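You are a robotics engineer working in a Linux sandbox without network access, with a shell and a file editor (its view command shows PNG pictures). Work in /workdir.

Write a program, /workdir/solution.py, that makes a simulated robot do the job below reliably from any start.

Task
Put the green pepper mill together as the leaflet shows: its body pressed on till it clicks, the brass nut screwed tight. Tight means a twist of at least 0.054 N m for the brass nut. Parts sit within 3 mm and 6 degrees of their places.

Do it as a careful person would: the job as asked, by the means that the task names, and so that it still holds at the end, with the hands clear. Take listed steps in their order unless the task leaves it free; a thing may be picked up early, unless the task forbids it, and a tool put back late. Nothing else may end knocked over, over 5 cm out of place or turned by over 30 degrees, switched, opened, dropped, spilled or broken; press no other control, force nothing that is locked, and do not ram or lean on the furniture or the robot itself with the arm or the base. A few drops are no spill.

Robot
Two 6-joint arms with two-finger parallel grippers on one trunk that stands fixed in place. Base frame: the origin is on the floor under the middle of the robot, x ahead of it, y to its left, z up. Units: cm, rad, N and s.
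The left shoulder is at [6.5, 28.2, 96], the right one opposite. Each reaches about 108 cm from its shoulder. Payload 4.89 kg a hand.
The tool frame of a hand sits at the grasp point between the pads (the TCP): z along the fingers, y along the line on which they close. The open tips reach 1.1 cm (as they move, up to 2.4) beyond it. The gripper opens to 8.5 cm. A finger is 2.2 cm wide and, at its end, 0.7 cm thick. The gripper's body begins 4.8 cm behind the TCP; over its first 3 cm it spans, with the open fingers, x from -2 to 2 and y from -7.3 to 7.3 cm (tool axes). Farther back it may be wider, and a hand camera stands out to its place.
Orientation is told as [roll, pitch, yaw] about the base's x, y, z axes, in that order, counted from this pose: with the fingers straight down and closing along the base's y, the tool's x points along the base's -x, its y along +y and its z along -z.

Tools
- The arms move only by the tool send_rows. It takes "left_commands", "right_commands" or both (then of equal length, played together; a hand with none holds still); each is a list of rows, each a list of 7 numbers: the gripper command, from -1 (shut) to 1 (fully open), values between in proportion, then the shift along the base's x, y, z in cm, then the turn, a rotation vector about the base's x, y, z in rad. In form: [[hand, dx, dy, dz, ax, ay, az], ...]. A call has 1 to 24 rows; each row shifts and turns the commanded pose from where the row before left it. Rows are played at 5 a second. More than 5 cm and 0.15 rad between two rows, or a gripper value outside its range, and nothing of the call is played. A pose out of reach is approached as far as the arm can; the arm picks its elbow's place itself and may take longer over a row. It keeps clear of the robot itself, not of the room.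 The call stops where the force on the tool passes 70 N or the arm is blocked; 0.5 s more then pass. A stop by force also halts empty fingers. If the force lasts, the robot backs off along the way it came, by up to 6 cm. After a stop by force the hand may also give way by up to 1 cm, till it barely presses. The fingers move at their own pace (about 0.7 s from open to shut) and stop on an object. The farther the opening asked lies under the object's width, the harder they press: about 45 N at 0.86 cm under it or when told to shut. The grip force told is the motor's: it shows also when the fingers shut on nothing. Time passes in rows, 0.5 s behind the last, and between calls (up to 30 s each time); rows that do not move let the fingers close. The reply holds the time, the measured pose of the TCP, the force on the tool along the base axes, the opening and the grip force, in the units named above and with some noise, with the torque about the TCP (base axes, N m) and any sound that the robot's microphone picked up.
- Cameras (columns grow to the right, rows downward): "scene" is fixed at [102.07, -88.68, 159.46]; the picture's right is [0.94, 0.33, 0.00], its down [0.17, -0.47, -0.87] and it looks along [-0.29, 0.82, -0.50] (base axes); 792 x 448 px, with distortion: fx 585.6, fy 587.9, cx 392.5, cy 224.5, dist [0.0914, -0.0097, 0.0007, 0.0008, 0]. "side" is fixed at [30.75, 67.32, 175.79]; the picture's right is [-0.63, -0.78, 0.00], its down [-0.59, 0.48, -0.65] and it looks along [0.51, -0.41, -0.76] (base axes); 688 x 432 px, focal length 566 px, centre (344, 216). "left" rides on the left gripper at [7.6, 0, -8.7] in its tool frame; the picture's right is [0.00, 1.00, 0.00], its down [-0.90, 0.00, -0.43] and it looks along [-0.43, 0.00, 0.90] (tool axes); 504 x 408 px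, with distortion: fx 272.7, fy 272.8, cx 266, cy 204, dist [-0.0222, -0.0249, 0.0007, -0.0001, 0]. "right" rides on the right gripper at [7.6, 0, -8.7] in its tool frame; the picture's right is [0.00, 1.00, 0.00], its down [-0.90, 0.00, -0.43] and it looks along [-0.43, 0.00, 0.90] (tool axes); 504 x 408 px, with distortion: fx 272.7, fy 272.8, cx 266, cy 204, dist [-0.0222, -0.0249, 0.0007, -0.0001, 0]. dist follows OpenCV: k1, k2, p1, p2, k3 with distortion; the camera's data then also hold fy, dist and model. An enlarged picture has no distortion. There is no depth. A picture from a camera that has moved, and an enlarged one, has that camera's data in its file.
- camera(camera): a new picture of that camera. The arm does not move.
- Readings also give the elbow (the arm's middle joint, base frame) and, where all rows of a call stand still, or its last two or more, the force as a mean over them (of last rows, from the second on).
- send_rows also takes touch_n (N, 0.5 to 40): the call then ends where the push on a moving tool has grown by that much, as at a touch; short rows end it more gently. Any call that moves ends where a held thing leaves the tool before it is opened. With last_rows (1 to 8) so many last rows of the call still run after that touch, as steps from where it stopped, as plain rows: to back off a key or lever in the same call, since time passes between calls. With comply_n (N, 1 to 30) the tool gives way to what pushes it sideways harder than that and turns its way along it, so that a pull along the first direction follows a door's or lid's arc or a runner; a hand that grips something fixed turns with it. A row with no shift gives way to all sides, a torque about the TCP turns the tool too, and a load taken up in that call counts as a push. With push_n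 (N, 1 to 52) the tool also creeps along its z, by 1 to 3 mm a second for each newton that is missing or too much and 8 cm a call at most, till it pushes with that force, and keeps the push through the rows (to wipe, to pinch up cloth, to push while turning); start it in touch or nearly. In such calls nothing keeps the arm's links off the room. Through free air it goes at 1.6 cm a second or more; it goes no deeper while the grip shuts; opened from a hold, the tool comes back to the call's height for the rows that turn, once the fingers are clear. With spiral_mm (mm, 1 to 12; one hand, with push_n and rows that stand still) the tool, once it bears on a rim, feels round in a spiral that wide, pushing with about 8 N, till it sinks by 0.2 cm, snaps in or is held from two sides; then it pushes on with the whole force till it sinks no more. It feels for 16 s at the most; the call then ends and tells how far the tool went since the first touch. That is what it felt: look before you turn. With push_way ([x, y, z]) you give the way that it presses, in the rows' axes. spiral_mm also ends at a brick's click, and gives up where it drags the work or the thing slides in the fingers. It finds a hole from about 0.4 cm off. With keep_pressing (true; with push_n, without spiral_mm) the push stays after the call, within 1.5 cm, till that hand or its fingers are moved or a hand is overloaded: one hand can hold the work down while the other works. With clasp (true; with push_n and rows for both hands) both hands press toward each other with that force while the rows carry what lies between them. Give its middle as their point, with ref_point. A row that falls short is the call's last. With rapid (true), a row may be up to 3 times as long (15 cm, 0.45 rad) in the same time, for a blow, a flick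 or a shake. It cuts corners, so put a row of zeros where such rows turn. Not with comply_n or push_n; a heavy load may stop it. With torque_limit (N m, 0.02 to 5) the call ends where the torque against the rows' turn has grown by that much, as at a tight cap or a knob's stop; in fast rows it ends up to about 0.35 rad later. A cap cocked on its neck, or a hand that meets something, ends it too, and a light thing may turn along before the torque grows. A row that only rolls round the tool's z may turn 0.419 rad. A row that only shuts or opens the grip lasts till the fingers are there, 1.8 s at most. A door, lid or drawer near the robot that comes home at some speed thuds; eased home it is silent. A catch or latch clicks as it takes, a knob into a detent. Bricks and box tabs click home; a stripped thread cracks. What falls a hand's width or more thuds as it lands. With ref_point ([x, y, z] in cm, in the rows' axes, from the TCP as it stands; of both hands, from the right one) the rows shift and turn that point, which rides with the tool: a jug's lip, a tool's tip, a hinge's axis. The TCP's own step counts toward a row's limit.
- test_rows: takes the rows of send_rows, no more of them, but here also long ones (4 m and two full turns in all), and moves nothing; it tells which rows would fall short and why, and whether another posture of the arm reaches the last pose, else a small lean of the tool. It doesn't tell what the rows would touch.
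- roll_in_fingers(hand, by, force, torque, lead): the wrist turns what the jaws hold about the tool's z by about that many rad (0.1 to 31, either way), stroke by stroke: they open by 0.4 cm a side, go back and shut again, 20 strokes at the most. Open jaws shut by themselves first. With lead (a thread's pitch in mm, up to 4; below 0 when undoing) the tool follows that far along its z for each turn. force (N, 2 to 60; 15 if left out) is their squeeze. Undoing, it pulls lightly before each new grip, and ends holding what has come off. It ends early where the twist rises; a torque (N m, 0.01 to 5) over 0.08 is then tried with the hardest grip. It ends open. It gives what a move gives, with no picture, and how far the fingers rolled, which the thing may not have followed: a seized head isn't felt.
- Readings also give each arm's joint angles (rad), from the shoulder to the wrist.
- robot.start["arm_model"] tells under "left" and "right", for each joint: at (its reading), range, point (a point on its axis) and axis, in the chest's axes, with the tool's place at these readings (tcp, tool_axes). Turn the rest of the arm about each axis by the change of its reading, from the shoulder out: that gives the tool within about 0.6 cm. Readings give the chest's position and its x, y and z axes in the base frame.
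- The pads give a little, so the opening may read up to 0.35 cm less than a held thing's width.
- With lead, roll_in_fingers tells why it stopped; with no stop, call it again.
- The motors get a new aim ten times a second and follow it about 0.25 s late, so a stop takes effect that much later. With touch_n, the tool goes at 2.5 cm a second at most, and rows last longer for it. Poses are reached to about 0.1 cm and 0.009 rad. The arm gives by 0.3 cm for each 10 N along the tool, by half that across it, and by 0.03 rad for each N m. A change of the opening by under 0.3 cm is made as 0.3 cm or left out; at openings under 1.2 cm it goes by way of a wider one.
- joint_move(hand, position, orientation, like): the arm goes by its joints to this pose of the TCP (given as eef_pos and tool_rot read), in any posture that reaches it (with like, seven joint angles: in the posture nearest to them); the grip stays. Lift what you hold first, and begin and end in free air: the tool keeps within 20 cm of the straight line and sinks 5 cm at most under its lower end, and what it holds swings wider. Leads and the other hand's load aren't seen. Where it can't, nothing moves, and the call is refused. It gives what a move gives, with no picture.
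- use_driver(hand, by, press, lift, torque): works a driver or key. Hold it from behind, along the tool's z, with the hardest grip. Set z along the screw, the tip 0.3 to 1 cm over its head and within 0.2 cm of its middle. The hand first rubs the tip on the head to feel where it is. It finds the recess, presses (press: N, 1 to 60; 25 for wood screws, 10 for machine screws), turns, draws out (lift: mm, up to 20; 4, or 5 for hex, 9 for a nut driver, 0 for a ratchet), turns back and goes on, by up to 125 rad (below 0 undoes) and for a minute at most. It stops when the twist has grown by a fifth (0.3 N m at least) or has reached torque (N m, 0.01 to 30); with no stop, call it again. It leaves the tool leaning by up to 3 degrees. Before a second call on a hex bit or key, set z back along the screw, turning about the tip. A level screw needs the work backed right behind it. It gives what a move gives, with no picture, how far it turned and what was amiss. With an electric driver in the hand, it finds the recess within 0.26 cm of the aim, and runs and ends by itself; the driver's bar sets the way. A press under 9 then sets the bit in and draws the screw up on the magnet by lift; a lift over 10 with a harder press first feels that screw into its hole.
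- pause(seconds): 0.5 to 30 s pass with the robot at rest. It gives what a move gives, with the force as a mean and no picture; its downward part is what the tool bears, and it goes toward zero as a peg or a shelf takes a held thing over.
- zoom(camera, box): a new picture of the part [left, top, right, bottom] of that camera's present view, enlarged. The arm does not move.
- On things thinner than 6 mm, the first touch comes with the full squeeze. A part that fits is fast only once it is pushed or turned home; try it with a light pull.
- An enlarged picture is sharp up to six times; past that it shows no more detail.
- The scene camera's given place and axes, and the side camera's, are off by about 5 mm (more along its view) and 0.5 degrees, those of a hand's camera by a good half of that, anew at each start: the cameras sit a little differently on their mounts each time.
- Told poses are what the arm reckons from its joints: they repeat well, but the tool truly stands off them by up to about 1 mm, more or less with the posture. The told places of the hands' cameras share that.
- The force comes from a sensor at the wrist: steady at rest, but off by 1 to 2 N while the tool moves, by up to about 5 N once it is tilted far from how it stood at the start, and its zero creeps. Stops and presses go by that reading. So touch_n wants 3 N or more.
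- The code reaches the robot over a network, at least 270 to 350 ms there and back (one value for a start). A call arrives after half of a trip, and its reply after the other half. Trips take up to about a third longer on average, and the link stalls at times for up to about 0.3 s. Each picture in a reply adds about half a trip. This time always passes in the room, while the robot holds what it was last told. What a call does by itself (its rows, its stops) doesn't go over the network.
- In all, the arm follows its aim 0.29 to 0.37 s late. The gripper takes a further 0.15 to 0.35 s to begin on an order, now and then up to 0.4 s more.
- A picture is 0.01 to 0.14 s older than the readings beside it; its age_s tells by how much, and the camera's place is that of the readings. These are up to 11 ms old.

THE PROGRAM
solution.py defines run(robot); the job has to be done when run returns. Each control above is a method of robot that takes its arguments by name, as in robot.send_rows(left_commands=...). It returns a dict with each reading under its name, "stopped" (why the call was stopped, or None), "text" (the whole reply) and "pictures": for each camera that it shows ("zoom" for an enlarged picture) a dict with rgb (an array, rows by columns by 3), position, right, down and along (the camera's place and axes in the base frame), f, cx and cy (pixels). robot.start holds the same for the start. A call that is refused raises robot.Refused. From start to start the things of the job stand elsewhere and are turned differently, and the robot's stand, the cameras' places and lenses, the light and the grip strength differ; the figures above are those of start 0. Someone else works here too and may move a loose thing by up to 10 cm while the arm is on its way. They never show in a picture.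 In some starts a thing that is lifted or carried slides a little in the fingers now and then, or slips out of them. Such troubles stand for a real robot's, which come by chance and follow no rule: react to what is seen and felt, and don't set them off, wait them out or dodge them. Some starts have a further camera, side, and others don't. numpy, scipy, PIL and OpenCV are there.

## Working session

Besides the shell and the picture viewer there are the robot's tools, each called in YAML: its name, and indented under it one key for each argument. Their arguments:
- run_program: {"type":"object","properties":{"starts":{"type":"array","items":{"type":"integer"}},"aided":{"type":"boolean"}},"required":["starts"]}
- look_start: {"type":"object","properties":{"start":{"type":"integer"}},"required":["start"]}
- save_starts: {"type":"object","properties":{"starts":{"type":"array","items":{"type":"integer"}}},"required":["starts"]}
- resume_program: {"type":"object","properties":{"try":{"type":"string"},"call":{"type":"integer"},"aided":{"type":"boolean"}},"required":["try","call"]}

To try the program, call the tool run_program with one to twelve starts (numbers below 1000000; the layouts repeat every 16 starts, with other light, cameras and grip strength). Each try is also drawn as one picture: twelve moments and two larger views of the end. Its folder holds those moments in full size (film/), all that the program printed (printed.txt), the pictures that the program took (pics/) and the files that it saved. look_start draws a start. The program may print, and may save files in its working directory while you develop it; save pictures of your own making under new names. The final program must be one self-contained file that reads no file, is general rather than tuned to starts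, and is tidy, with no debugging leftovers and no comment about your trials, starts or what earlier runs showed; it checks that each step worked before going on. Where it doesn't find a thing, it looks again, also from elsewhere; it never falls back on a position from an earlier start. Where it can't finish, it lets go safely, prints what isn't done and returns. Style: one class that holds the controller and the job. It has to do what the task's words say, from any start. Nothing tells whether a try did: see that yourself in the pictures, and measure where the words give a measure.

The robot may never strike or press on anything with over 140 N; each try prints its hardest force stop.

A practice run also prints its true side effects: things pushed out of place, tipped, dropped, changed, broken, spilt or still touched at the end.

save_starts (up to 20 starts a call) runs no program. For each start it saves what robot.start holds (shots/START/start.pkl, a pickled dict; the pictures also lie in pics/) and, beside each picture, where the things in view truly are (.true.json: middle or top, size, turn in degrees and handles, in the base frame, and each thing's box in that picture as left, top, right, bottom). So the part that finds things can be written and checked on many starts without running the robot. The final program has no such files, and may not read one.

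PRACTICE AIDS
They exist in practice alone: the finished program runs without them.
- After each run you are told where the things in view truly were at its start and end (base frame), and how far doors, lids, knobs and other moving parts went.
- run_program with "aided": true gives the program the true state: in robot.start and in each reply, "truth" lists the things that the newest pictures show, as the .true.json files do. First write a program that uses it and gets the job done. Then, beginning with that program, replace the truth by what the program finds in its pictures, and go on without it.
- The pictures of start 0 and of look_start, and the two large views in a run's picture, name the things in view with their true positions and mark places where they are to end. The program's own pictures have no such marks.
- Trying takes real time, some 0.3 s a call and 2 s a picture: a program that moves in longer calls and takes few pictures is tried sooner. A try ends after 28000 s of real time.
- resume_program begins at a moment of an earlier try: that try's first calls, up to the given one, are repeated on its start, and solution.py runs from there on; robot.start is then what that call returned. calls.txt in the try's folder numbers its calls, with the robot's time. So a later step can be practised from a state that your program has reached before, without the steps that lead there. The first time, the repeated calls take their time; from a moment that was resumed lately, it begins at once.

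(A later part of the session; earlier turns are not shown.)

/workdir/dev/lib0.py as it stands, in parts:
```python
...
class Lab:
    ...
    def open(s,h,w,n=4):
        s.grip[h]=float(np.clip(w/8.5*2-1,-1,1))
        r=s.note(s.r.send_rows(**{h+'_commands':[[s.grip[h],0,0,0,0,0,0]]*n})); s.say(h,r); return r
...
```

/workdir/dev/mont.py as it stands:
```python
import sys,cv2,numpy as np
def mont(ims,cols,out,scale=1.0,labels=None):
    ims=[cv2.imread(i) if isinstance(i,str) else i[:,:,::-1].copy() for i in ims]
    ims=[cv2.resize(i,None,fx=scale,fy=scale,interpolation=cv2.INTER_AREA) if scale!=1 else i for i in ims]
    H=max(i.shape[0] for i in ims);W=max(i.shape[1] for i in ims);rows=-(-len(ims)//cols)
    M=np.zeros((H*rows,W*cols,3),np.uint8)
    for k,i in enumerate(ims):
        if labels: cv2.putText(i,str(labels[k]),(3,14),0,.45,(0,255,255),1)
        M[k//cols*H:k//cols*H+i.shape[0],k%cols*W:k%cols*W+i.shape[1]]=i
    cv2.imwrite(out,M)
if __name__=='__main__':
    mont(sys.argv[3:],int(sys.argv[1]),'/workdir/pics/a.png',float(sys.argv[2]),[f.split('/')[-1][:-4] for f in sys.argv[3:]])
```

View /workdir/pics/a.png

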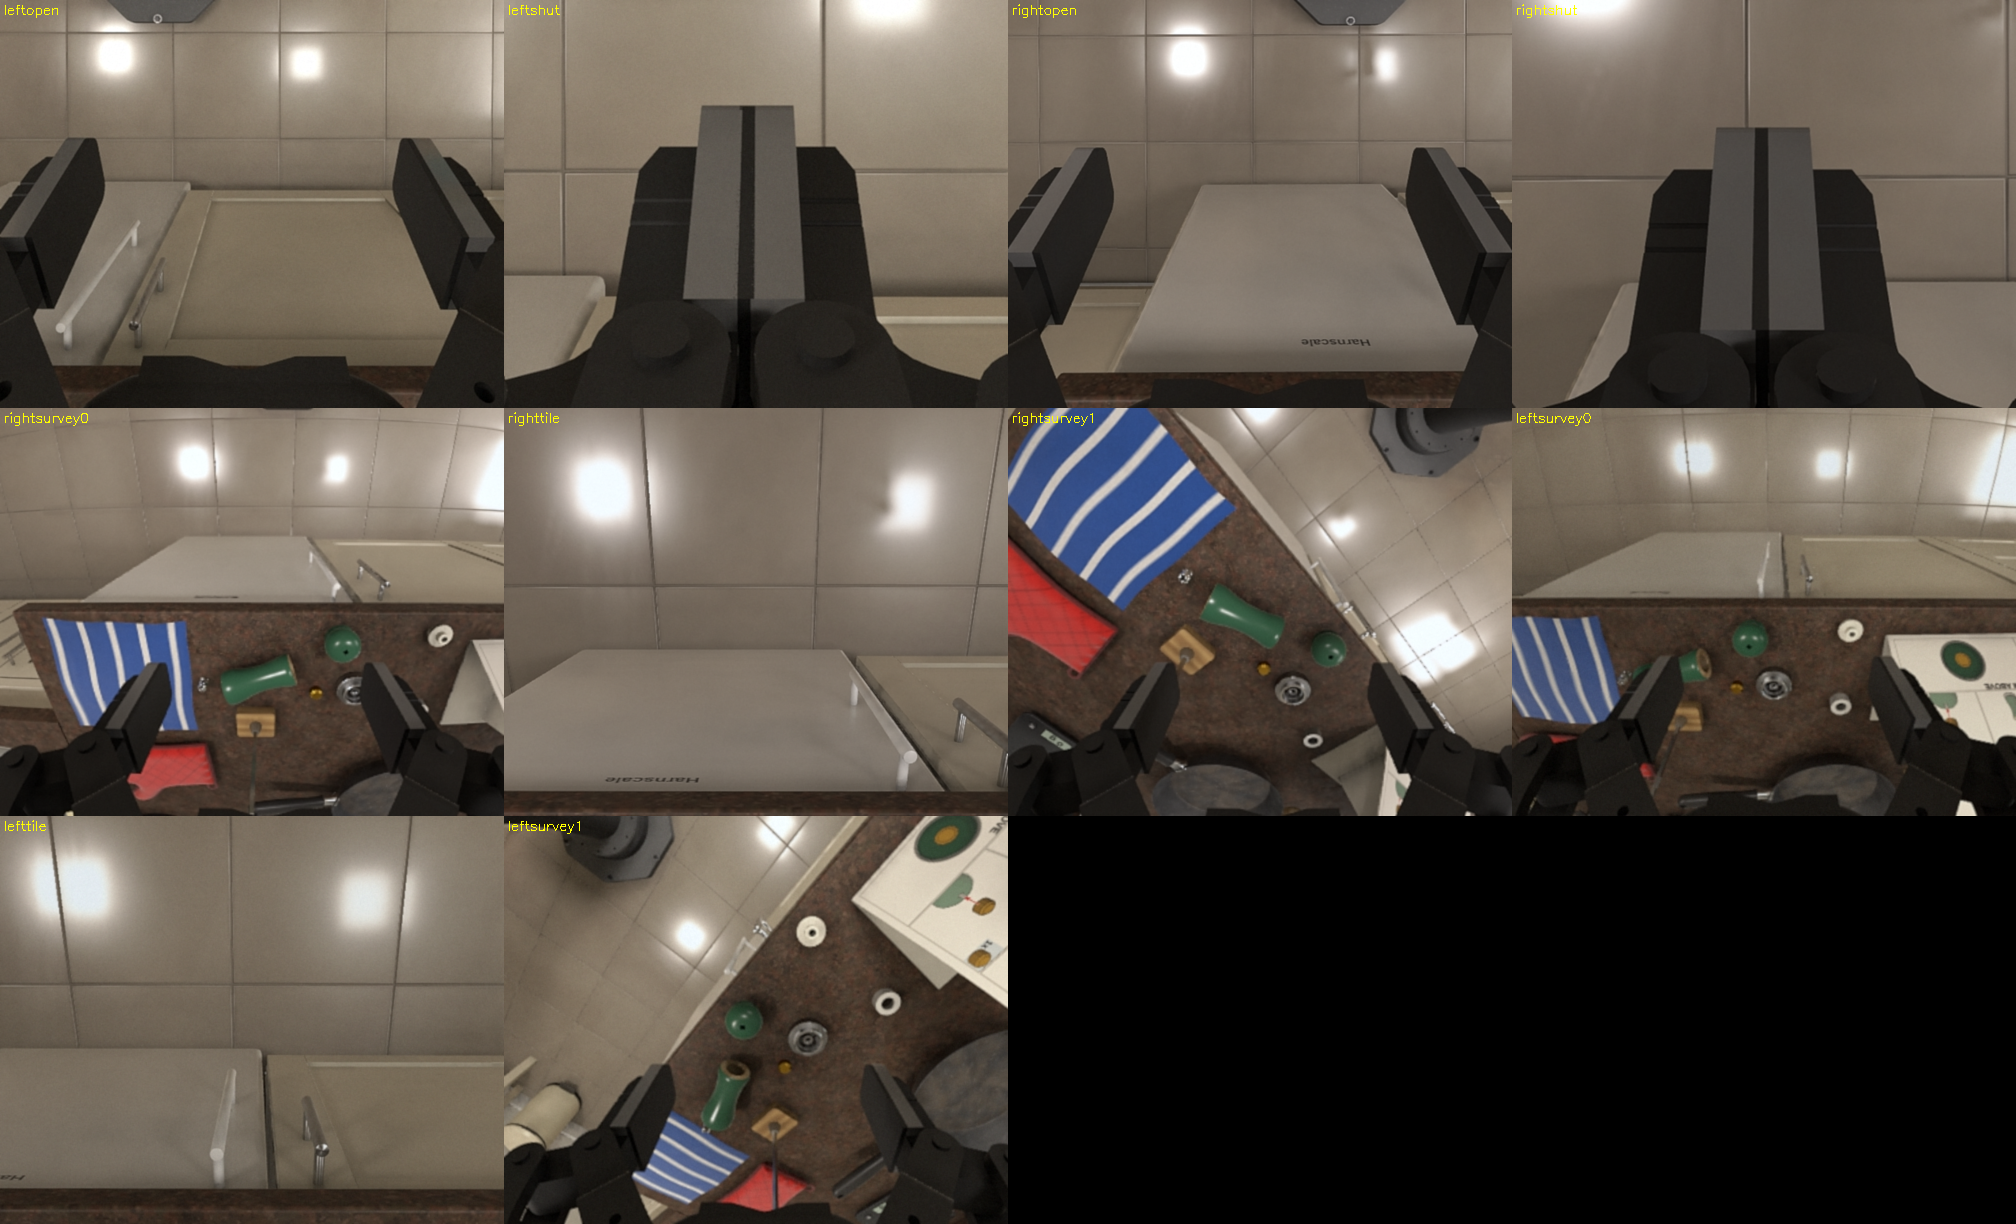

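View /workdir/pics/b.png

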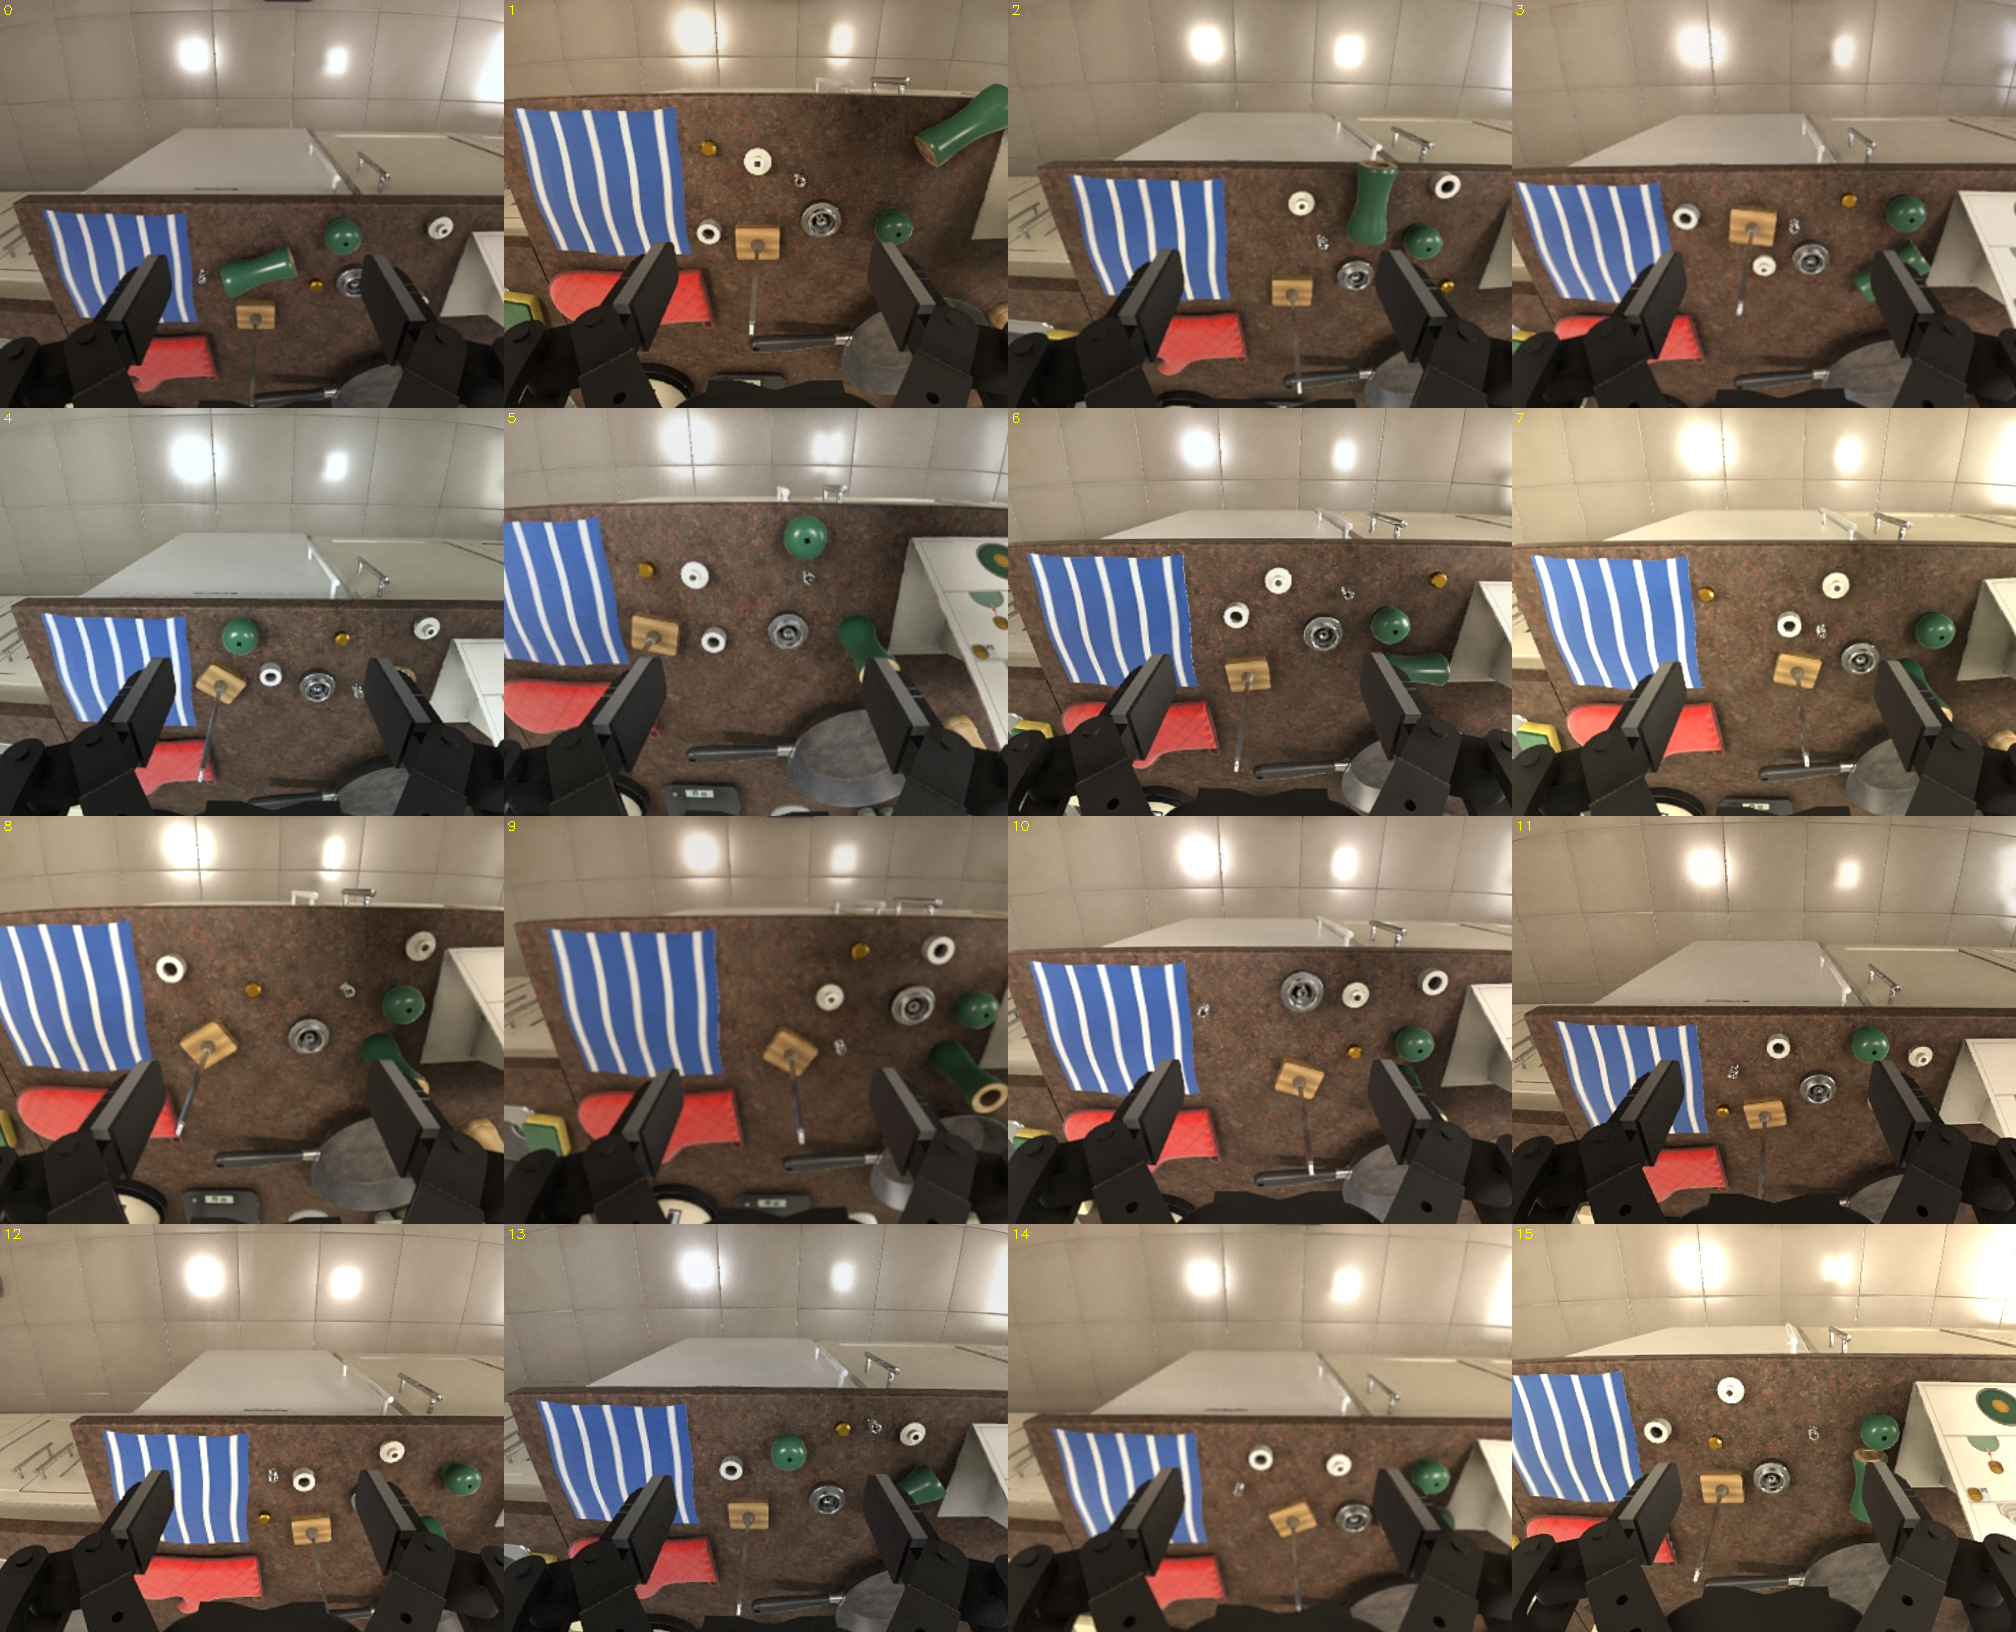

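```bash
cd /workdir && cat > dev/v2.py <<'E'
import pickle,sys,numpy as np
sys.path.insert(0,'dev')
from mont import mont
for r in ['003_start9','005_start10','006_start10','007_start10','008_start10','009_start10','010_start10']:
    try: l=pickle.load(open(f'runs/{r}/log.pkl','rb'))
    except Exception as e: print(r,e); continue
    print(r,[(i,p['tag'],int(p['f'])) for i,p in enumerate(l) if p['cam']!='side'])
l=pickle.load(open('runs/003_start9/log.pkl','rb'))
z=[(i,p) for i,p in enumerate(l) if p['f']>500 and p['cam']!='side']
mont([p['rgb'] for i,p in z[:20]],5,'pics/a.png',scale=.8,labels=[f"{i} {p['tag']}" for i,p in z[:20]])
E
python3 dev/v2.py
```

```text
003_start9 [(0, 'brass nut', 272), (1, 'brass nut top', 1411), (2, 'grinding ring', 272), (3, 'grinding ring top', 1431), (4, 'shaft guide', 272), (5, 'shaft guide top', 1394), (6, 'mill foot', 272), (7, 'mill foot top', 1247), (8, 'mill spring', 272), (9, 'mill spring top', 1622), (10, 'green mill top', 272), (11, 'green mill top top', 1244), (12, 'green mill body', 272), (13, 'green mill body top', 1123), (14, 'brass nut', 272), (15, 'brass nut side', 2545), (16, 'grinding ring', 272), (17, 'grinding ring side', 2093), (18, 'shaft guide', 272), (19, 'shaft guide side', 2529), (20, 'mill foot', 272), (21, 'mill foot side', 1632), (22, 'mill spring', 272), (23, 'mill spring side', 2545), (24, 'green mill top', 272), (25, 'green mill top side', 1826), (26, 'green mill body', 272), (27, 'green mill body side', 1151), (28, 'mill shaft', 272), (29, 'mill shaft side', 429), (30, 'tip', 1672), (31, 'cone', 2093)]
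005_start10 [(2, 'pin', 272), (3, 'pin', 1394), (7, 'in foot', 272), (8, 'in foot', 1131), (10, 'ring above', 272), (11, 'ring above', 694), (14, 'ring in', 272), (15, 'ring in', 1368)]
006_start10 [(2, 'grinding ring pre', 272), (4, 'ring above', 272), (5, 'ring above', 846), (8, 'ring in', 272), (9, 'ring in', 1368), (11, 'mill spring pre', 272), (13, 'spring above', 272), (14, 'spring above', 900), (17, 'spring in', 272), (18, 'spring in', 1020), (20, 'green mill body pre', 272), (22, 'body above', 272), (23, 'body above', 564), (32, 'body on', 272), (33, 'body on', 915)]
007_start10 [(2, 'grinding ring pre', 272), (3, 'grinding ring at', 272), (5, 'grinding ring pre', 272), (6, 'grinding ring at', 272), (7, 'ring above', 272), (8, 'ring above', 849), (11, 'ring in', 272), (12, 'ring in', 1020), (14, 'mill spring pre', 272), (15, 'mill spring at', 272), (17, 'spring in', 272), (18, 'spring in', 1013), (20, 'green mill body pre', 272), (21, 'green mill body at', 272), (24, 'body before press', 272), (25, 'body before press', 740), (38, 'body on', 272), (39, 'body on', 808)]
008_start10 [(2, 'shaft guide pre', 272), (3, 'shaft guide at', 272), (5, 'guide above', 272), (6, 'guide above', 1006), (9, 'guide in', 272), (10, 'guide in', 1157), (12, 'green mill top pre', 272), (13, 'green mill top at', 272), (16, 'top above', 272), (17, 'top above', 678), (21, 'top down', 272), (22, 'top down', 770), (24, 'top on', 272), (25, 'top on', 1078)]
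009_start10 [(2, 'brass nut pre', 272), (3, 'brass nut at', 272), (5, 'nut above', 272), (6, 'nut above', 974), (9, 'nut on', 272), (10, 'nut on', 1190), (12, 'nut on', 272), (13, 'nut on', 1190), (15, 'nut on', 272), (16, 'nut on', 1190), (18, 'nut on', 272), (19, 'nut on', 1190)]
010_start10 [(2, 'nut on', 272), (3, 'nut on', 1190), (5, 'nut on', 272), (6, 'nut on', 1190), (8, 'nut on', 272), (9, 'nut on', 1190), (11, 'nut on', 272), (12, 'nut on', 1190), (14, 'nut on', 272), (15, 'nut on', 1190), (17, 'nut on', 272), (18, 'nut on', 1190)]
```

View /workdir/pics/a.png

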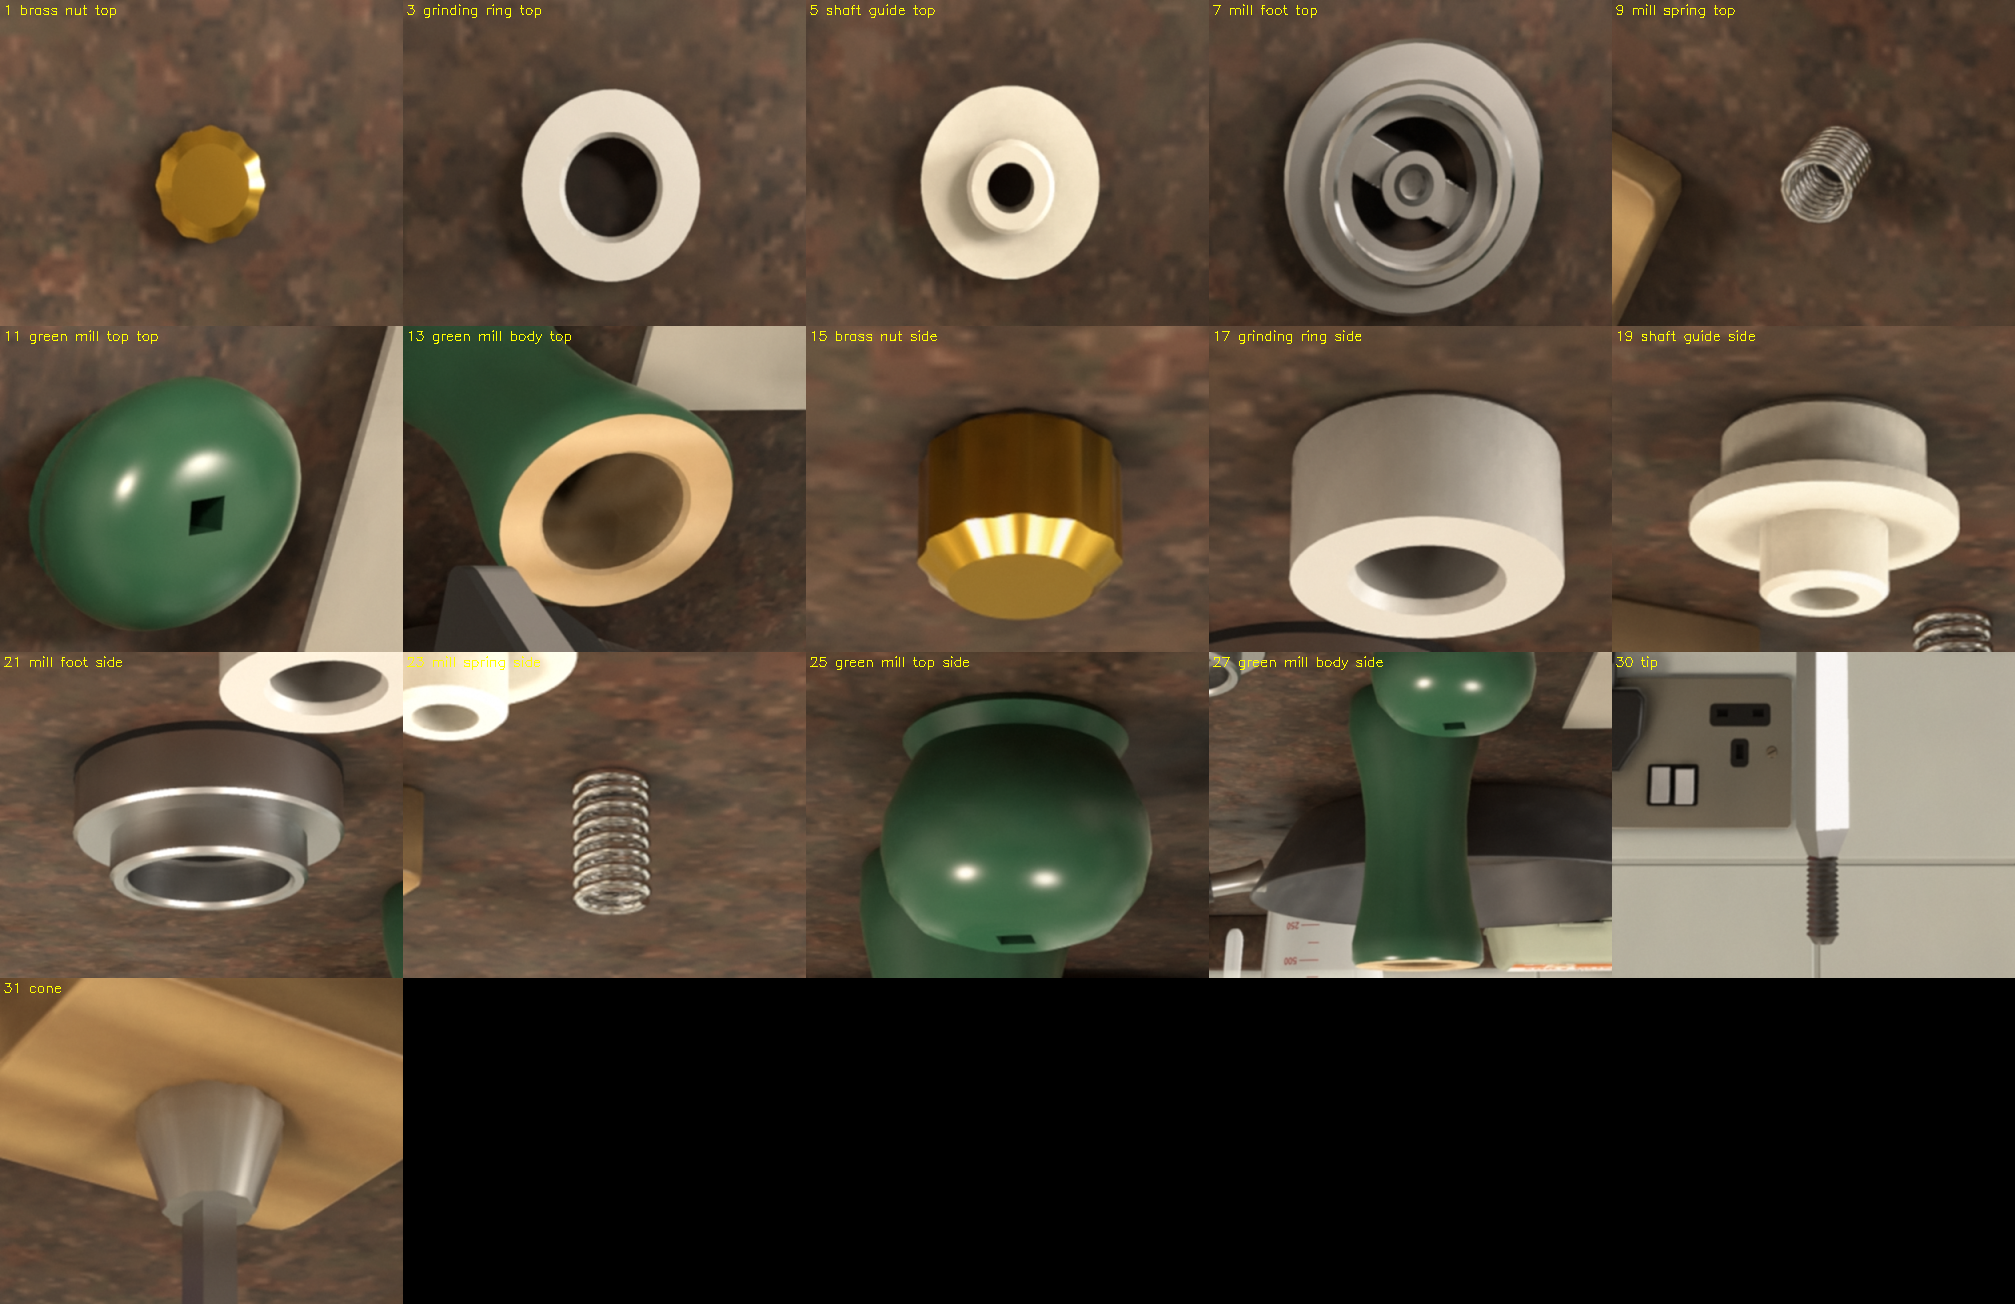

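```bash
cd /workdir && python3 - <<'E'
import pickle,numpy as np,json
s=pickle.load(open('shots/0/start.pkl','rb'))
print([k for k in s])
print(json.dumps(s['arm_model']['right'])[:1800])
p=s['pictures']['right']; print({k:v for k,v in p.items() if k!='rgb'})
l=pickle.load(open('runs/014_start0/log.pkl','rb'))
print({k:v for k,v in l[5].items() if k not in('rgb','truth')})
E
cat runs/009_start10/printed.txt | cut -c1-260 | head -40
```

```text
['stopped', 'text', 't', 'left_eef_pos', 'left_tool_rot', 'left_wrist_force', 'left_torque', 'left_opening', 'left_grip_force', 'left_joint angles', 'left_elbow', 'right_eef_pos', 'right_tool_rot', 'right_wrist_force', 'right_torque', 'right_opening', 'right_grip_force', 'right_joint angles', 'right_elbow', 'chest position', 'chest axes', 'pictures', 'arm_model']
{"at": [0.32323, 0.16109, 0.0, 1.38876, 1.55055, 1.57097, 0.32376], "range": [[-2.96706, 2.96706], [-1.65806, 1.95477], [0.0, 0.0], [0.03491, 2.86234], [-1.15192, 4.76475], [-2.96706, 2.96706], [-3.05433, 3.05433]], "point": [[6.0, -42.0, 0.0], [1.62, -28.91, 0.0], [1.62, -28.91, 0.0], [12.24, -39.17, 41.95], [49.41, -26.72, 42.77], [45.37, -14.68, 42.77], [54.86, -11.5, 32.77]], "axis": [[0.0, 0.0, 1.0], [-0.3177, 0.9482, 0.0], [0.0, 0.0, 0.0], [-0.3177, 0.9482, 0.0], [0.3177, -0.9482, 0.0], [-0.9482, -0.3177, -0.0006], [0.0006, 0.0, -1.0]], "slides": [false, false, false, false, false, false, false], "tcp": [54.87, -11.5, 18.57], "tool_axes": [[-1.0, 0.0005, -0.0006], [0.0005, 1.0, 0.0], [0.0006, 0.0, -1.0]]}
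{'position': array([ 47.08, -11.56, 123.25]), 'right': array([1.e-03, 1.e+00, 1.e-04]), 'down': array([ 9.019e-01, -9.000e-04,  4.319e-01]), 'along': array([ 4.319e-01, -3.000e-04, -9.019e-01]), 'f': 272.7, 'cx': 266.0, 'cy': 204.0, 'fy': 272.8, 'dist': array([-0.0222, -0.0249,  0.0007, -0.0001,  0.    ]), 'model': 'radial', 'age_s': 0.111}
{'position': array([ 50.21,  -7.98, 128.61]), 'right': array([ 5.0e-04,  1.0e+00, -3.9e-03]), 'down': array([0.9045, 0.0012, 0.4265]), 'along': array([ 0.4265, -0.0038, -0.9045]), 'f': 581.5, 'cx': 254.1, 'cy': 403.6, 'age_s': 0.094, 'cam': 'right', 'tag': 'tile', 'arm_left': (array([ 38.  ,  27.96, 121.08]), array([[-9.06868229e-01,  1.99999867e-03, -4.21409559e-01],
       [ 1.81373888e-03,  9.99998000e-01,  8.42820241e-04],
       [ 4.21410401e-01, -5.42101086e-20, -9.06870042e-01]]), 8.52), 'arm_right': (array([ 57.93,  -7.94, 119.92]), array([[-9.99975500e-01, -4.89991997e-05, -6.99977134e-03],
       [ 3.38813179e-21,  9.99975500e-01, -6.99994283e-03],
       [ 6.99994283e-03, -6.99977134e-03, -9.99951001e-01]]), 8.52)}
   TRUE mill foot [69.0, -9.0, 91.3] 6.0 0 [90.0, 92.6]
t273.4 l p[74.18, 5.2, 92.77] F[0.8, 0.1, 0.1] Tz-0.01 o4.24 g0.1 stops so far: 1, the hardest at 76 N
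t276.5 l p[74.16, 5.2, 92.77] F[0.9, 0.3, 0.0] Tz-0.01 o2.13 g37.4 stops so far: 1, the hardest at 76 N
t278.0 l p[74.1, 5.2, 95.75] F[0.9, 0.9, 0.2] Tz-0.02 o2.13 g38.0 stops so far: 1, the hardest at 76 N
   TRUE brass nut [74.1, 5.2, 93.8] -17.0 0 [93.0, 94.6]
t282.7 l p[69.14, -9.0, 113.73] F[1.1, -0.2, 0.0] Tz0.01 o2.13 g37.9 stops so far: 1, the hardest at 76 N
t286.2 r p[59.17, -15.82, 106.32] F[-2.1, -1.0, -1.9] Tz-0.08 o8.48 g0.0 stops so far: 1, the hardest at 76 N
t288.7 r p[68.12, -9.67, 105.44] F[-2.1, -1.3, -1.5] Tz-0.05 o8.48 g0.0 stops so far: 1, the hardest at 76 N
t291.3 r p[68.11, -9.68, 105.44] F[-2.3, -1.0, -1.9] Tz-0.08 o5.43 g37.5 stops so far: 1, the hardest at 76 N
   TRUE green mill top [69.0, -9.0, 105.3] 87.0 0 [103.1, 107.5]
   TRUE mill shaft [69.0, -9.0, 99.6] -91.0 0 [90.6, 108.6]
   TRUE mill foot [69.0, -9.0, 91.3] 6.0 0 [90.0, 92.6]
t294.9 l p[69.04, -9.0, 111.12] F[1.1, 0.6, 0.7] Tz0.0 o2.13 g37.8 stops so far: 1, the hardest at 76 N | stopped in row 11 (left hand): touch
   TRUE brass nut [69.0, -9.0, 108.8] -36.0 0 [108.0, 109.6]
   TRUE mill shaft [69.0, -9.0, 99.6] -91.0 0 [90.5, 108.6]
t338.7 l p[69.09, -8.98, 110.99] F[0.7, -0.2, -0.1] Tz-0.01 o3.24 g0.1 stops so far: 1, the hardest at 76 N | fingers rolled: 12.008 | strokes: 5
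['stopped', 'text', 't', 'chest position', 'chest axes', 'stops so far', 'fingers rolled', 'strokes', 'truth', 'pictures']
   TRUE brass nut [69.0, -9.0, 108.7] 0.0 0 [107.9, 109.5]
   TRUE mill shaft [69.0, -9.0, 99.6] -106.0 0 [90.5, 108.6]
   TRUE green mill top [69.0, -9.0, 105.3] 87.0 0 [103.1, 107.5]
t390.8 l p[69.11, -8.94, 110.92] F[0.2, 0.1, 0.2] Tz0.0 o3.24 g0.0 stops so far: 1, the hardest at 76 N | fingers rolled: 12.008 | strokes: 5
['stopped', 'text', 't', 'chest position', 'chest axes', 'stops so far', 'fingers rolled', 'strokes', 'truth', 'pictures']
   TRUE brass nut [69.0, -9.0, 108.5] 34.0 0 [107.7, 109.3]
   TRUE mill shaft [69.0, -9.0, 99.6] -105.0 0 [90.5, 108.6]
   TRUE green mill top [69.0, -9.0, 105.3] 87.0 0 [103.1, 107.5]
t443.9 l p[69.09, -9.01, 110.81] F[0.5, -0.3, 0.2] Tz0.0 o3.24 g0.0 stops so far: 1, the hardest at 76 N | fingers rolled: 12.008 | strokes: 5
['stopped', 'text', 't', 'chest position', 'chest axes', 'stops so far', 'fingers rolled', 'strokes', 'truth', 'pictures']
   TRUE brass nut [69.0, -9.0, 108.4] 68.0 0 [107.6, 109.2]
   TRUE mill shaft [69.0, -9.0, 99.6] -105.0 0 [90.5, 108.6]
   TRUE green mill top [69.0, -9.0, 105.3] 87.0 0 [103.1, 107.5]
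```

```bash
cd /workdir && python3 - <<'E'
import pickle,sys
sys.path.insert(0,'dev')
from mont import mont
L=lambda r:pickle.load(open(f'runs/{r}_start10/log.pkl','rb'))
sel=[('005',2),('005',3),('005',8),('007',6),('007',7),('007',12),('007',15),('006',14),('007',21),('007',25),('008',5),('008',6),('008',16),('008',17),('009',6)]
mont([L(r)[i]['rgb'] for r,i in sel],5,'pics/a.png',scale=.75,labels=[L(r)[i]['tag'] for r,i in sel])
E
```

```text
(no output)
```

View /workdir/pics/a.png

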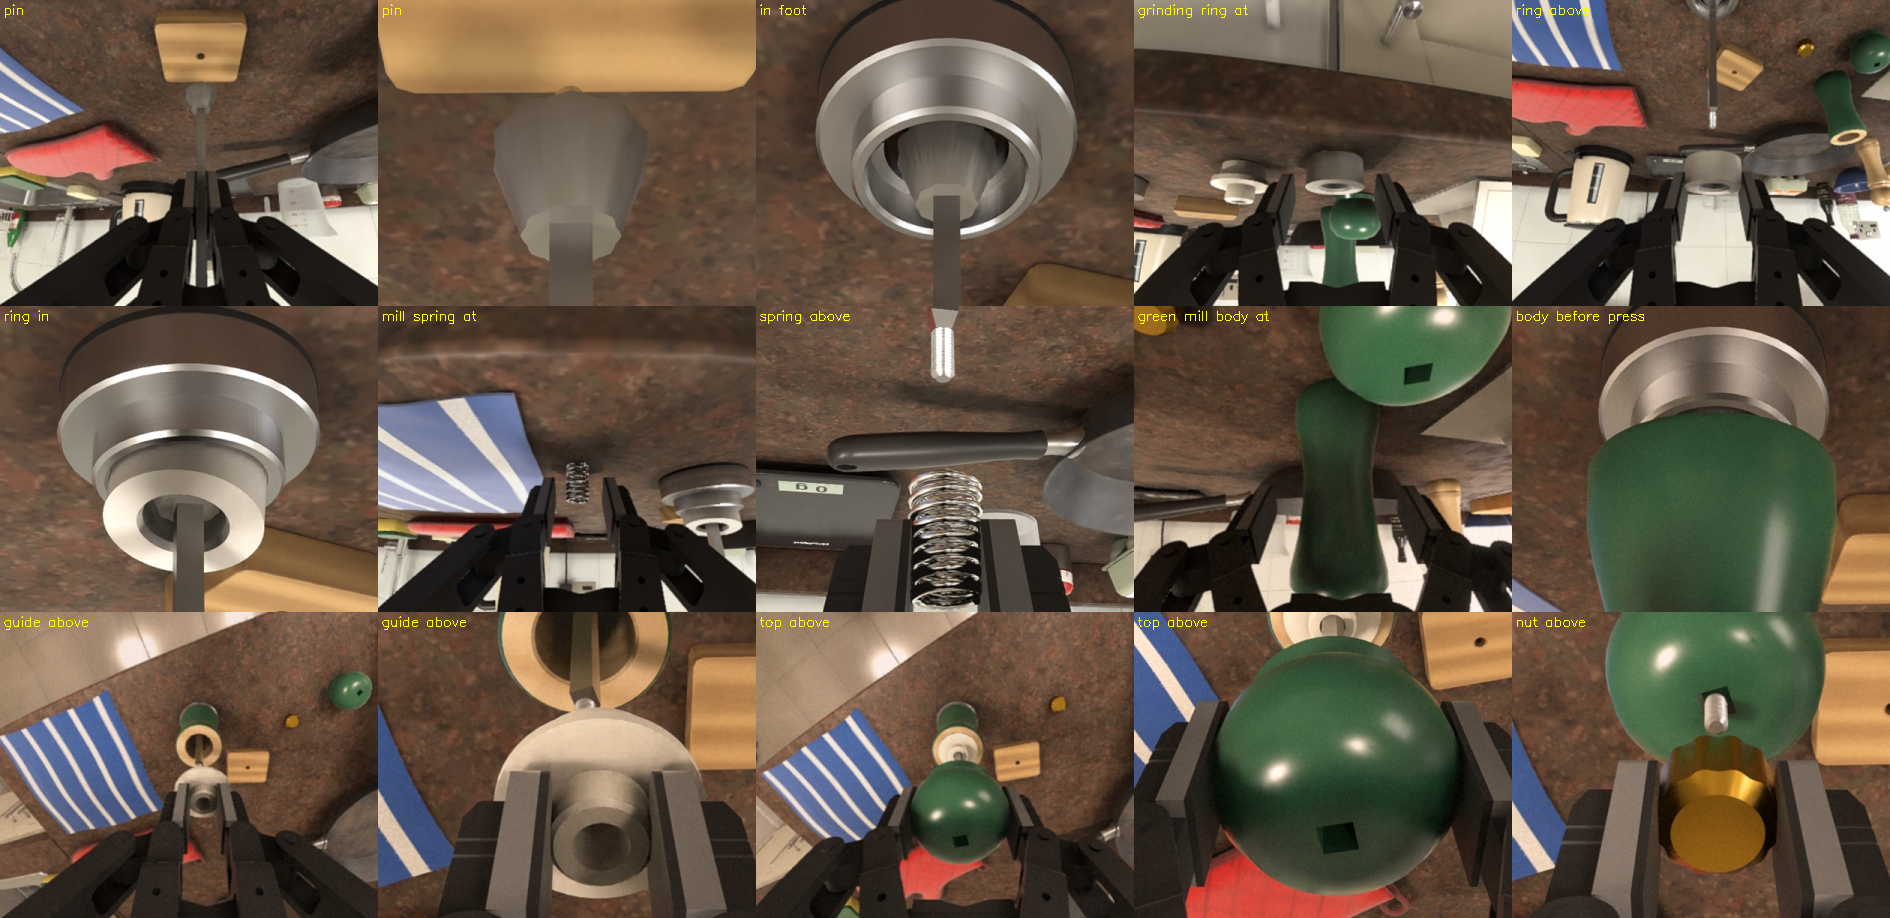

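```bash
cd /workdir && mkdir -p src && cat > src/a_head.py <<'E'
"""Assembles the pepper mill: foot, shaft, ring, spring, body, guide, top, nut.

Lengths are in cm. A pose is a 4 x 4 matrix in the base frame. A part's own
frame has its origin in the middle of its underside and z along its axis.
"""
import functools
import itertools

import cv2
import numpy as np
from scipy import ndimage
from scipy.optimize import least_squares
from scipy.sparse.csgraph import dijkstra
from scipy.spatial.transform import Rotation

SIDE = {"left": 1, "right": -1}
OTHER = {"left": "right", "right": "left"}
UP = np.array([0.0, 0.0, 1.0])
DOWNWARD = np.diag([-1.0, 1.0, -1.0, 1.0])
FULL_OPENING = 8.5
PAD_HALF_WIDTH = 1.1

E
cat > src/b_geom.py <<'E'

# ------------------------------------------------------------------ geometry

def shift(x=0.0, y=0.0, z=0.0):
    pose = np.eye(4)
    pose[:3, 3] = x, y, z
    return pose


def turn(axis, angle):
    """Pose, or poses, turned about an axis through the origin."""
    angle = np.asarray(angle, float)
    axis = np.eye(3)["xyz".index(axis)] if isinstance(axis, str) else axis
    pose = np.tile(np.eye(4), angle.shape + (1, 1))
    rotation = Rotation.from_rotvec(angle.reshape(-1, 1) * axis).as_matrix()
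    pose[..., :3, :3] = rotation.reshape(angle.shape + (3, 3))
    return pose


def mapped(pose, points):
    """Points (n, 3) of a frame, or of several frames, in the frame above."""
    return points @ np.swapaxes(pose[..., :3, :3], -1, -2) + pose[..., None, :3, 3]


def inverted(pose):
    return np.linalg.inv(pose)


def length(vectors):
    return np.linalg.norm(vectors, axis=-1)


def unit(vectors):
    return vectors / (length(vectors)[..., None] + 1e-12)


def dot(a, b):
    return np.sum(a * b, axis=-1)


def rotation_between(start, end):
    return Rotation.from_matrix(end[..., :3, :3] @ np.swapaxes(start[..., :3, :3], -1, -2)).as_rotvec()


def lean(pose):
    """Angle of a frame's z from the vertical, in degrees."""
    return float(np.degrees(np.arccos(np.clip(pose[2, 2], -1, 1))))


def heading(pose):
    return float(np.arctan2(pose[1, 0], pose[0, 0]))


def pointing(tilt, azimuth):
    """The tool tilted from straight down, camera underneath, toward an azimuth (degrees)."""
    return turn("z", np.radians(azimuth)) @ turn("y", -np.radians(tilt)) @ DOWNWARD


def box(pose, half):
    return "box", inverted(pose), np.array(half, float)


def cylinder(pose, radius, bottom, top):
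    return "cylinder", inverted(pose @ shift(z=(bottom + top) / 2)), np.array([radius, (top - bottom) / 2])


def tent(pose, half_depth, half_length, height):
    return "tent", inverted(pose), np.array([half_depth, half_length, height])


def distance(points, solid):
    """Signed distance of points from a box, a cylinder or a tent."""
    kind, to_local, size = solid
    x, y, z = np.moveaxis(points @ to_local[:3, :3].T + to_local[:3, 3], -1, 0)
    if kind == "cylinder":
        gaps = [np.hypot(x, y) - size[0], abs(z) - size[1]]
    elif kind == "tent":
        slope = (abs(x) * size[2] + (z - size[2]) * size[0]) / np.hypot(size[0], size[2])
        gaps = [np.maximum(slope, z - size[2]), abs(y) - size[1]]
    else:
        gaps = [abs(x) - size[0], abs(y) - size[1], abs(z) - size[2]]
    outside = np.sqrt(sum(np.maximum(gap, 0) ** 2 for gap in gaps))
    return outside + np.minimum(functools.reduce(np.maximum, gaps), 0)


# ------------------------------------------------------------- arm and hand

SHOULDER = np.array([6.0, 42.0, 96.0])
UPPER_ARM, FOREARM, WRIST_OFFSET, WRIST_LINK, HAND_LENGTH = 42.5, 39.2, 13.4, 10.0, 24.2
JOINT_LEVER = np.array([70.0, 50.0, 40.0, 25.0, 25.0, 12.0])


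def arm_plane(swing):
    forward = np.stack([np.cos(swing), np.sin(swing), np.zeros_like(swing)], -1)
    return forward, np.cross(UP, forward)


def joints_for(side, poses):
    """Swing, shoulder, elbow, wrist pitch, wrist yaw and roll; the elbow is 0 out of reach."""
    x, z = poses[..., :3, 0], poses[..., :3, 2]
    wrist = poses[..., :3, 3] - HAND_LENGTH * z - SHOULDER * [1, side, 1]
    span = np.maximum(length(wrist[..., :2]), WRIST_OFFSET)
    swing = np.arctan2(wrist[..., 1], wrist[..., 0]) + side * np.arcsin(WRIST_OFFSET / span)
    forward, normal = arm_plane(swing)
    link = unit(np.cross(z, normal))
    reach = wrist - WRIST_LINK * link
    out, up = dot(reach, forward), reach[..., 2]
    elbow = np.arccos(np.clip((out ** 2 + up ** 2 - UPPER_ARM ** 2 - FOREARM ** 2) / (2 * UPPER_ARM * FOREARM), -1, 1))
    shoulder = np.arctan2(out, up) - np.arctan2(FOREARM * np.sin(elbow), UPPER_ARM + FOREARM * np.cos(elbow))
    pitch = np.arctan2(-link[..., 2], dot(link, forward))
    yaw = np.arccos(np.clip(-side * dot(z, normal), -1, 1))
    roll = np.arctan2(side * dot(np.cross(z, link), x), -dot(link, x))
    return np.stack([swing, shoulder, elbow, pitch, yaw, roll], -1)


def arm_at(side, joints):
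    """The tool's poses and the centres and radii of spheres that cover the arm."""
    swing, shoulder, elbow, pitch, yaw, roll = (joints[..., i, None] for i in range(6))
    forward, normal = arm_plane(swing[..., 0])
    inward = -side * normal
    base = SHOULDER * [1, side, 1]
    knee = base + UPPER_ARM * (np.sin(shoulder) * forward + np.cos(shoulder) * UP)
    end = knee + FOREARM * (np.sin(shoulder + elbow) * forward + np.cos(shoulder + elbow) * UP)
    link = np.cos(pitch) * forward - np.sin(pitch) * UP
    z = np.cos(yaw) * inward + np.sin(yaw) * np.cross(normal, link)
    x = -np.cos(roll) * link + side * np.sin(roll) * np.cross(z, link)
    corner = end + WRIST_OFFSET * inward
    wrist = corner + WRIST_LINK * link
    poses = np.tile(np.eye(4), joints.shape[:-1] + (1, 1))
    poses[..., :3, :] = np.stack([x, np.cross(z, x), z, wrist + HAND_LENGTH * z], -1)
    spheres = [(knee + (end - knee) * t + 0.7 * inward, 5.2) for t in np.linspace(0.1, 0.9, 9)]
    spheres += [(end + t * inward, 5.5) for t in (-1.5, 2, 6, 10, 13.4)]
    spheres += [(knee + t * inward, 7.0) for t in (2, 8, 14)]
    spheres += [(corner + t * link, 5.3) for t in (-1.5, 3.5, 7, 11)]
    spheres += [(wrist + t * z, 5.2) for t in (-2, 2, 5.5, 9, 12)]
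    return poses, np.stack([c for c, _ in spheres], -2), np.array([r for _, r in spheres])


def joint_room(joints):
    """How far a posture stays from joint limits and singularities, scaled like a gap in cm."""
    _, shoulder, elbow, pitch, yaw, roll = np.moveaxis(joints, -1, 0)
    return np.min([10 * (elbow - 0.2), 10 * (2.7 - elbow), 5 * (yaw - 0.35), 5 * (2.75 - yaw),
                   10 * (2.95 - abs(roll)), 10 * (2.0 - abs(pitch)), 10 * (1.6 - abs(shoulder))], axis=0)


def finger_reach(opening):
    return float(np.interp(opening, [0, 2, 4, 6, 8.5], [2.45, 2.47, 2.3, 1.94, 1.15]))


@functools.lru_cache(None)
def hand_spheres(opening):
    """Rows of x, y, z and radius in the tool frame; the first rows are the bulky parts."""
    tip, half = finger_reach(opening), opening / 2
    spheres = [(x, y, z, 2.3) for x, z in ((7.6, -9.3), (8.0, -10.6), (4.6, -10.5)) for y in (-0.7, 0.7)]
    spheres += [(-4.1, y, z, 2.1) for y in (-0.6, 0.6) for z in (-9.1, -11.2)]
    spheres += [(0, y, -7.0, 2.6) for y in (-3, 0, 3)] + [(0, 0, -10.5, 4.0)]
    for s in (-1, 1):
        spheres += [(x, s * (half + 0.35), tip - z, 0.4) for x in (-0.75, 0, 0.75) for z in (0.4, 1.3, 2.3, 3.3)]
        spheres += [(x, s * (half + y), tip - 0.05, 0.05) for x in (-1.05, 1.05) for y in (0.05, 0.65)]
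        for x in (-0.65, 0.65):
            spheres += [(x, s * (half + 0.85), tip - z, 0.75) for z in (1.5, 2.8)]
            spheres += [(x, s * (half + y), tip - z, 1.2) for y, z in ((1.1, 4.6), (2.2, 5.6))]
            spheres += [(x, s * (3.2 + 0.65 * half), -4.8, 1.5), (x, s * (4.8 + 0.25 * half), -7.0, 1.6)]
    return np.array(spheres, float)


def hand_solids(tool, opening):
    """Boxes for what of the hand may hide things from its own camera."""
    tip, half = finger_reach(opening), opening / 2
    solids = [box(tool @ shift(z=-7.5), (2.1, 7.5, 2.9))]
    for s in (-1, 1):
        solids.append(box(tool @ shift(0, s * (half + 0.37), tip - 1.9), (1.15, 0.42, 1.95)))
        solids.append(box(tool @ shift(0, s * (half + 1.1), tip - 2.6), (1.2, 0.55, 1.9)))
        solids.append(box(tool @ shift(0, s * (half / 2 + 3.2), tip - 5.8), (2.0, 3.7 - half / 2 + 0.5, 2.1)))
    return solids
E
cat > dev/t_kin.py <<'E'
exec(open('src/a_head.py').read()+open('src/b_geom.py').read())
import pickle
for s in (0,3,5):
    st=pickle.load(open(f'shots/{s}/start.pkl','rb'))
    for h in SIDE:
        T=np.eye(4); T[:3,:3]=Rotation.from_euler('xyz',st[h+'_tool_rot']).as_matrix(); T=T@DOWNWARD; T[:3,3]=st[h+'_eef_pos']
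        q=joints_for(SIDE[h],T); P,c,r=arm_at(SIDE[h],q)
        print(h,q.round(3),st[h+'_joint angles'],abs(P-T).max().round(5))
rng=np.random.default_rng(0)
T=shift(60,5,105)@pointing(rng.uniform(-40,80,1000),rng.uniform(-180,180,1000))
for sd in (1,-1):
    q=joints_for(sd,T); ok=joint_room(q)>0; print(ok.mean(),abs(arm_at(sd,q)[0]-T)[ok].max())
# overlay of the hand model on pictures
sys=__import__('sys'); sys.path.insert(0,'dev')
from mont import mont
from lib0 import proj
l=pickle.load(open('runs/004_start10/log.pkl','rb')); print([(i,p['cam'],p['tag']) for i,p in enumerate(l)])
E
python3 dev/t_kin.py
```

```text
left [ 0.034 -0.186  1.597 -0.     1.571 -0.036] [-0.035, -0.185, 0.0, 1.595, 1.41, 1.571, -0.037] 0.0
right [ 0.323  0.161  1.389 -0.     1.571  0.323] [0.323, 0.161, 0.0, 1.389, 1.55, 1.571, 0.325] 0.0
left [-0.486 -0.12   1.413 -0.     1.571  0.486] [0.485, -0.12, 0.0, 1.414, 1.293, 1.571, 0.485] 0.0
right [-0.013 -0.164  1.569 -0.002  1.571 -0.015] [-0.012, -0.164, 0.0, 1.569, 1.407, 1.571, -0.014] 0.0
left [-0.208  0.045  1.398 -0.     1.571  0.208] [0.208, 0.045, 0.0, 1.398, 1.443, 1.571, 0.208] 0.0
right [ 0.232 -0.147  1.439 -0.     1.571  0.234] [0.232, -0.147, 0.0, 1.44, 1.293, 1.571, 0.232] 0.0
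0.865 2.3945290195115376e-11
0.777 2.6361135496699717e-11
[(0, 'left', 'side'), (1, 'left', 'side'), (2, 'left', 'back'), (3, 'left', 'back'), (4, 'left', 'back'), (5, 'left', 'back')]
```

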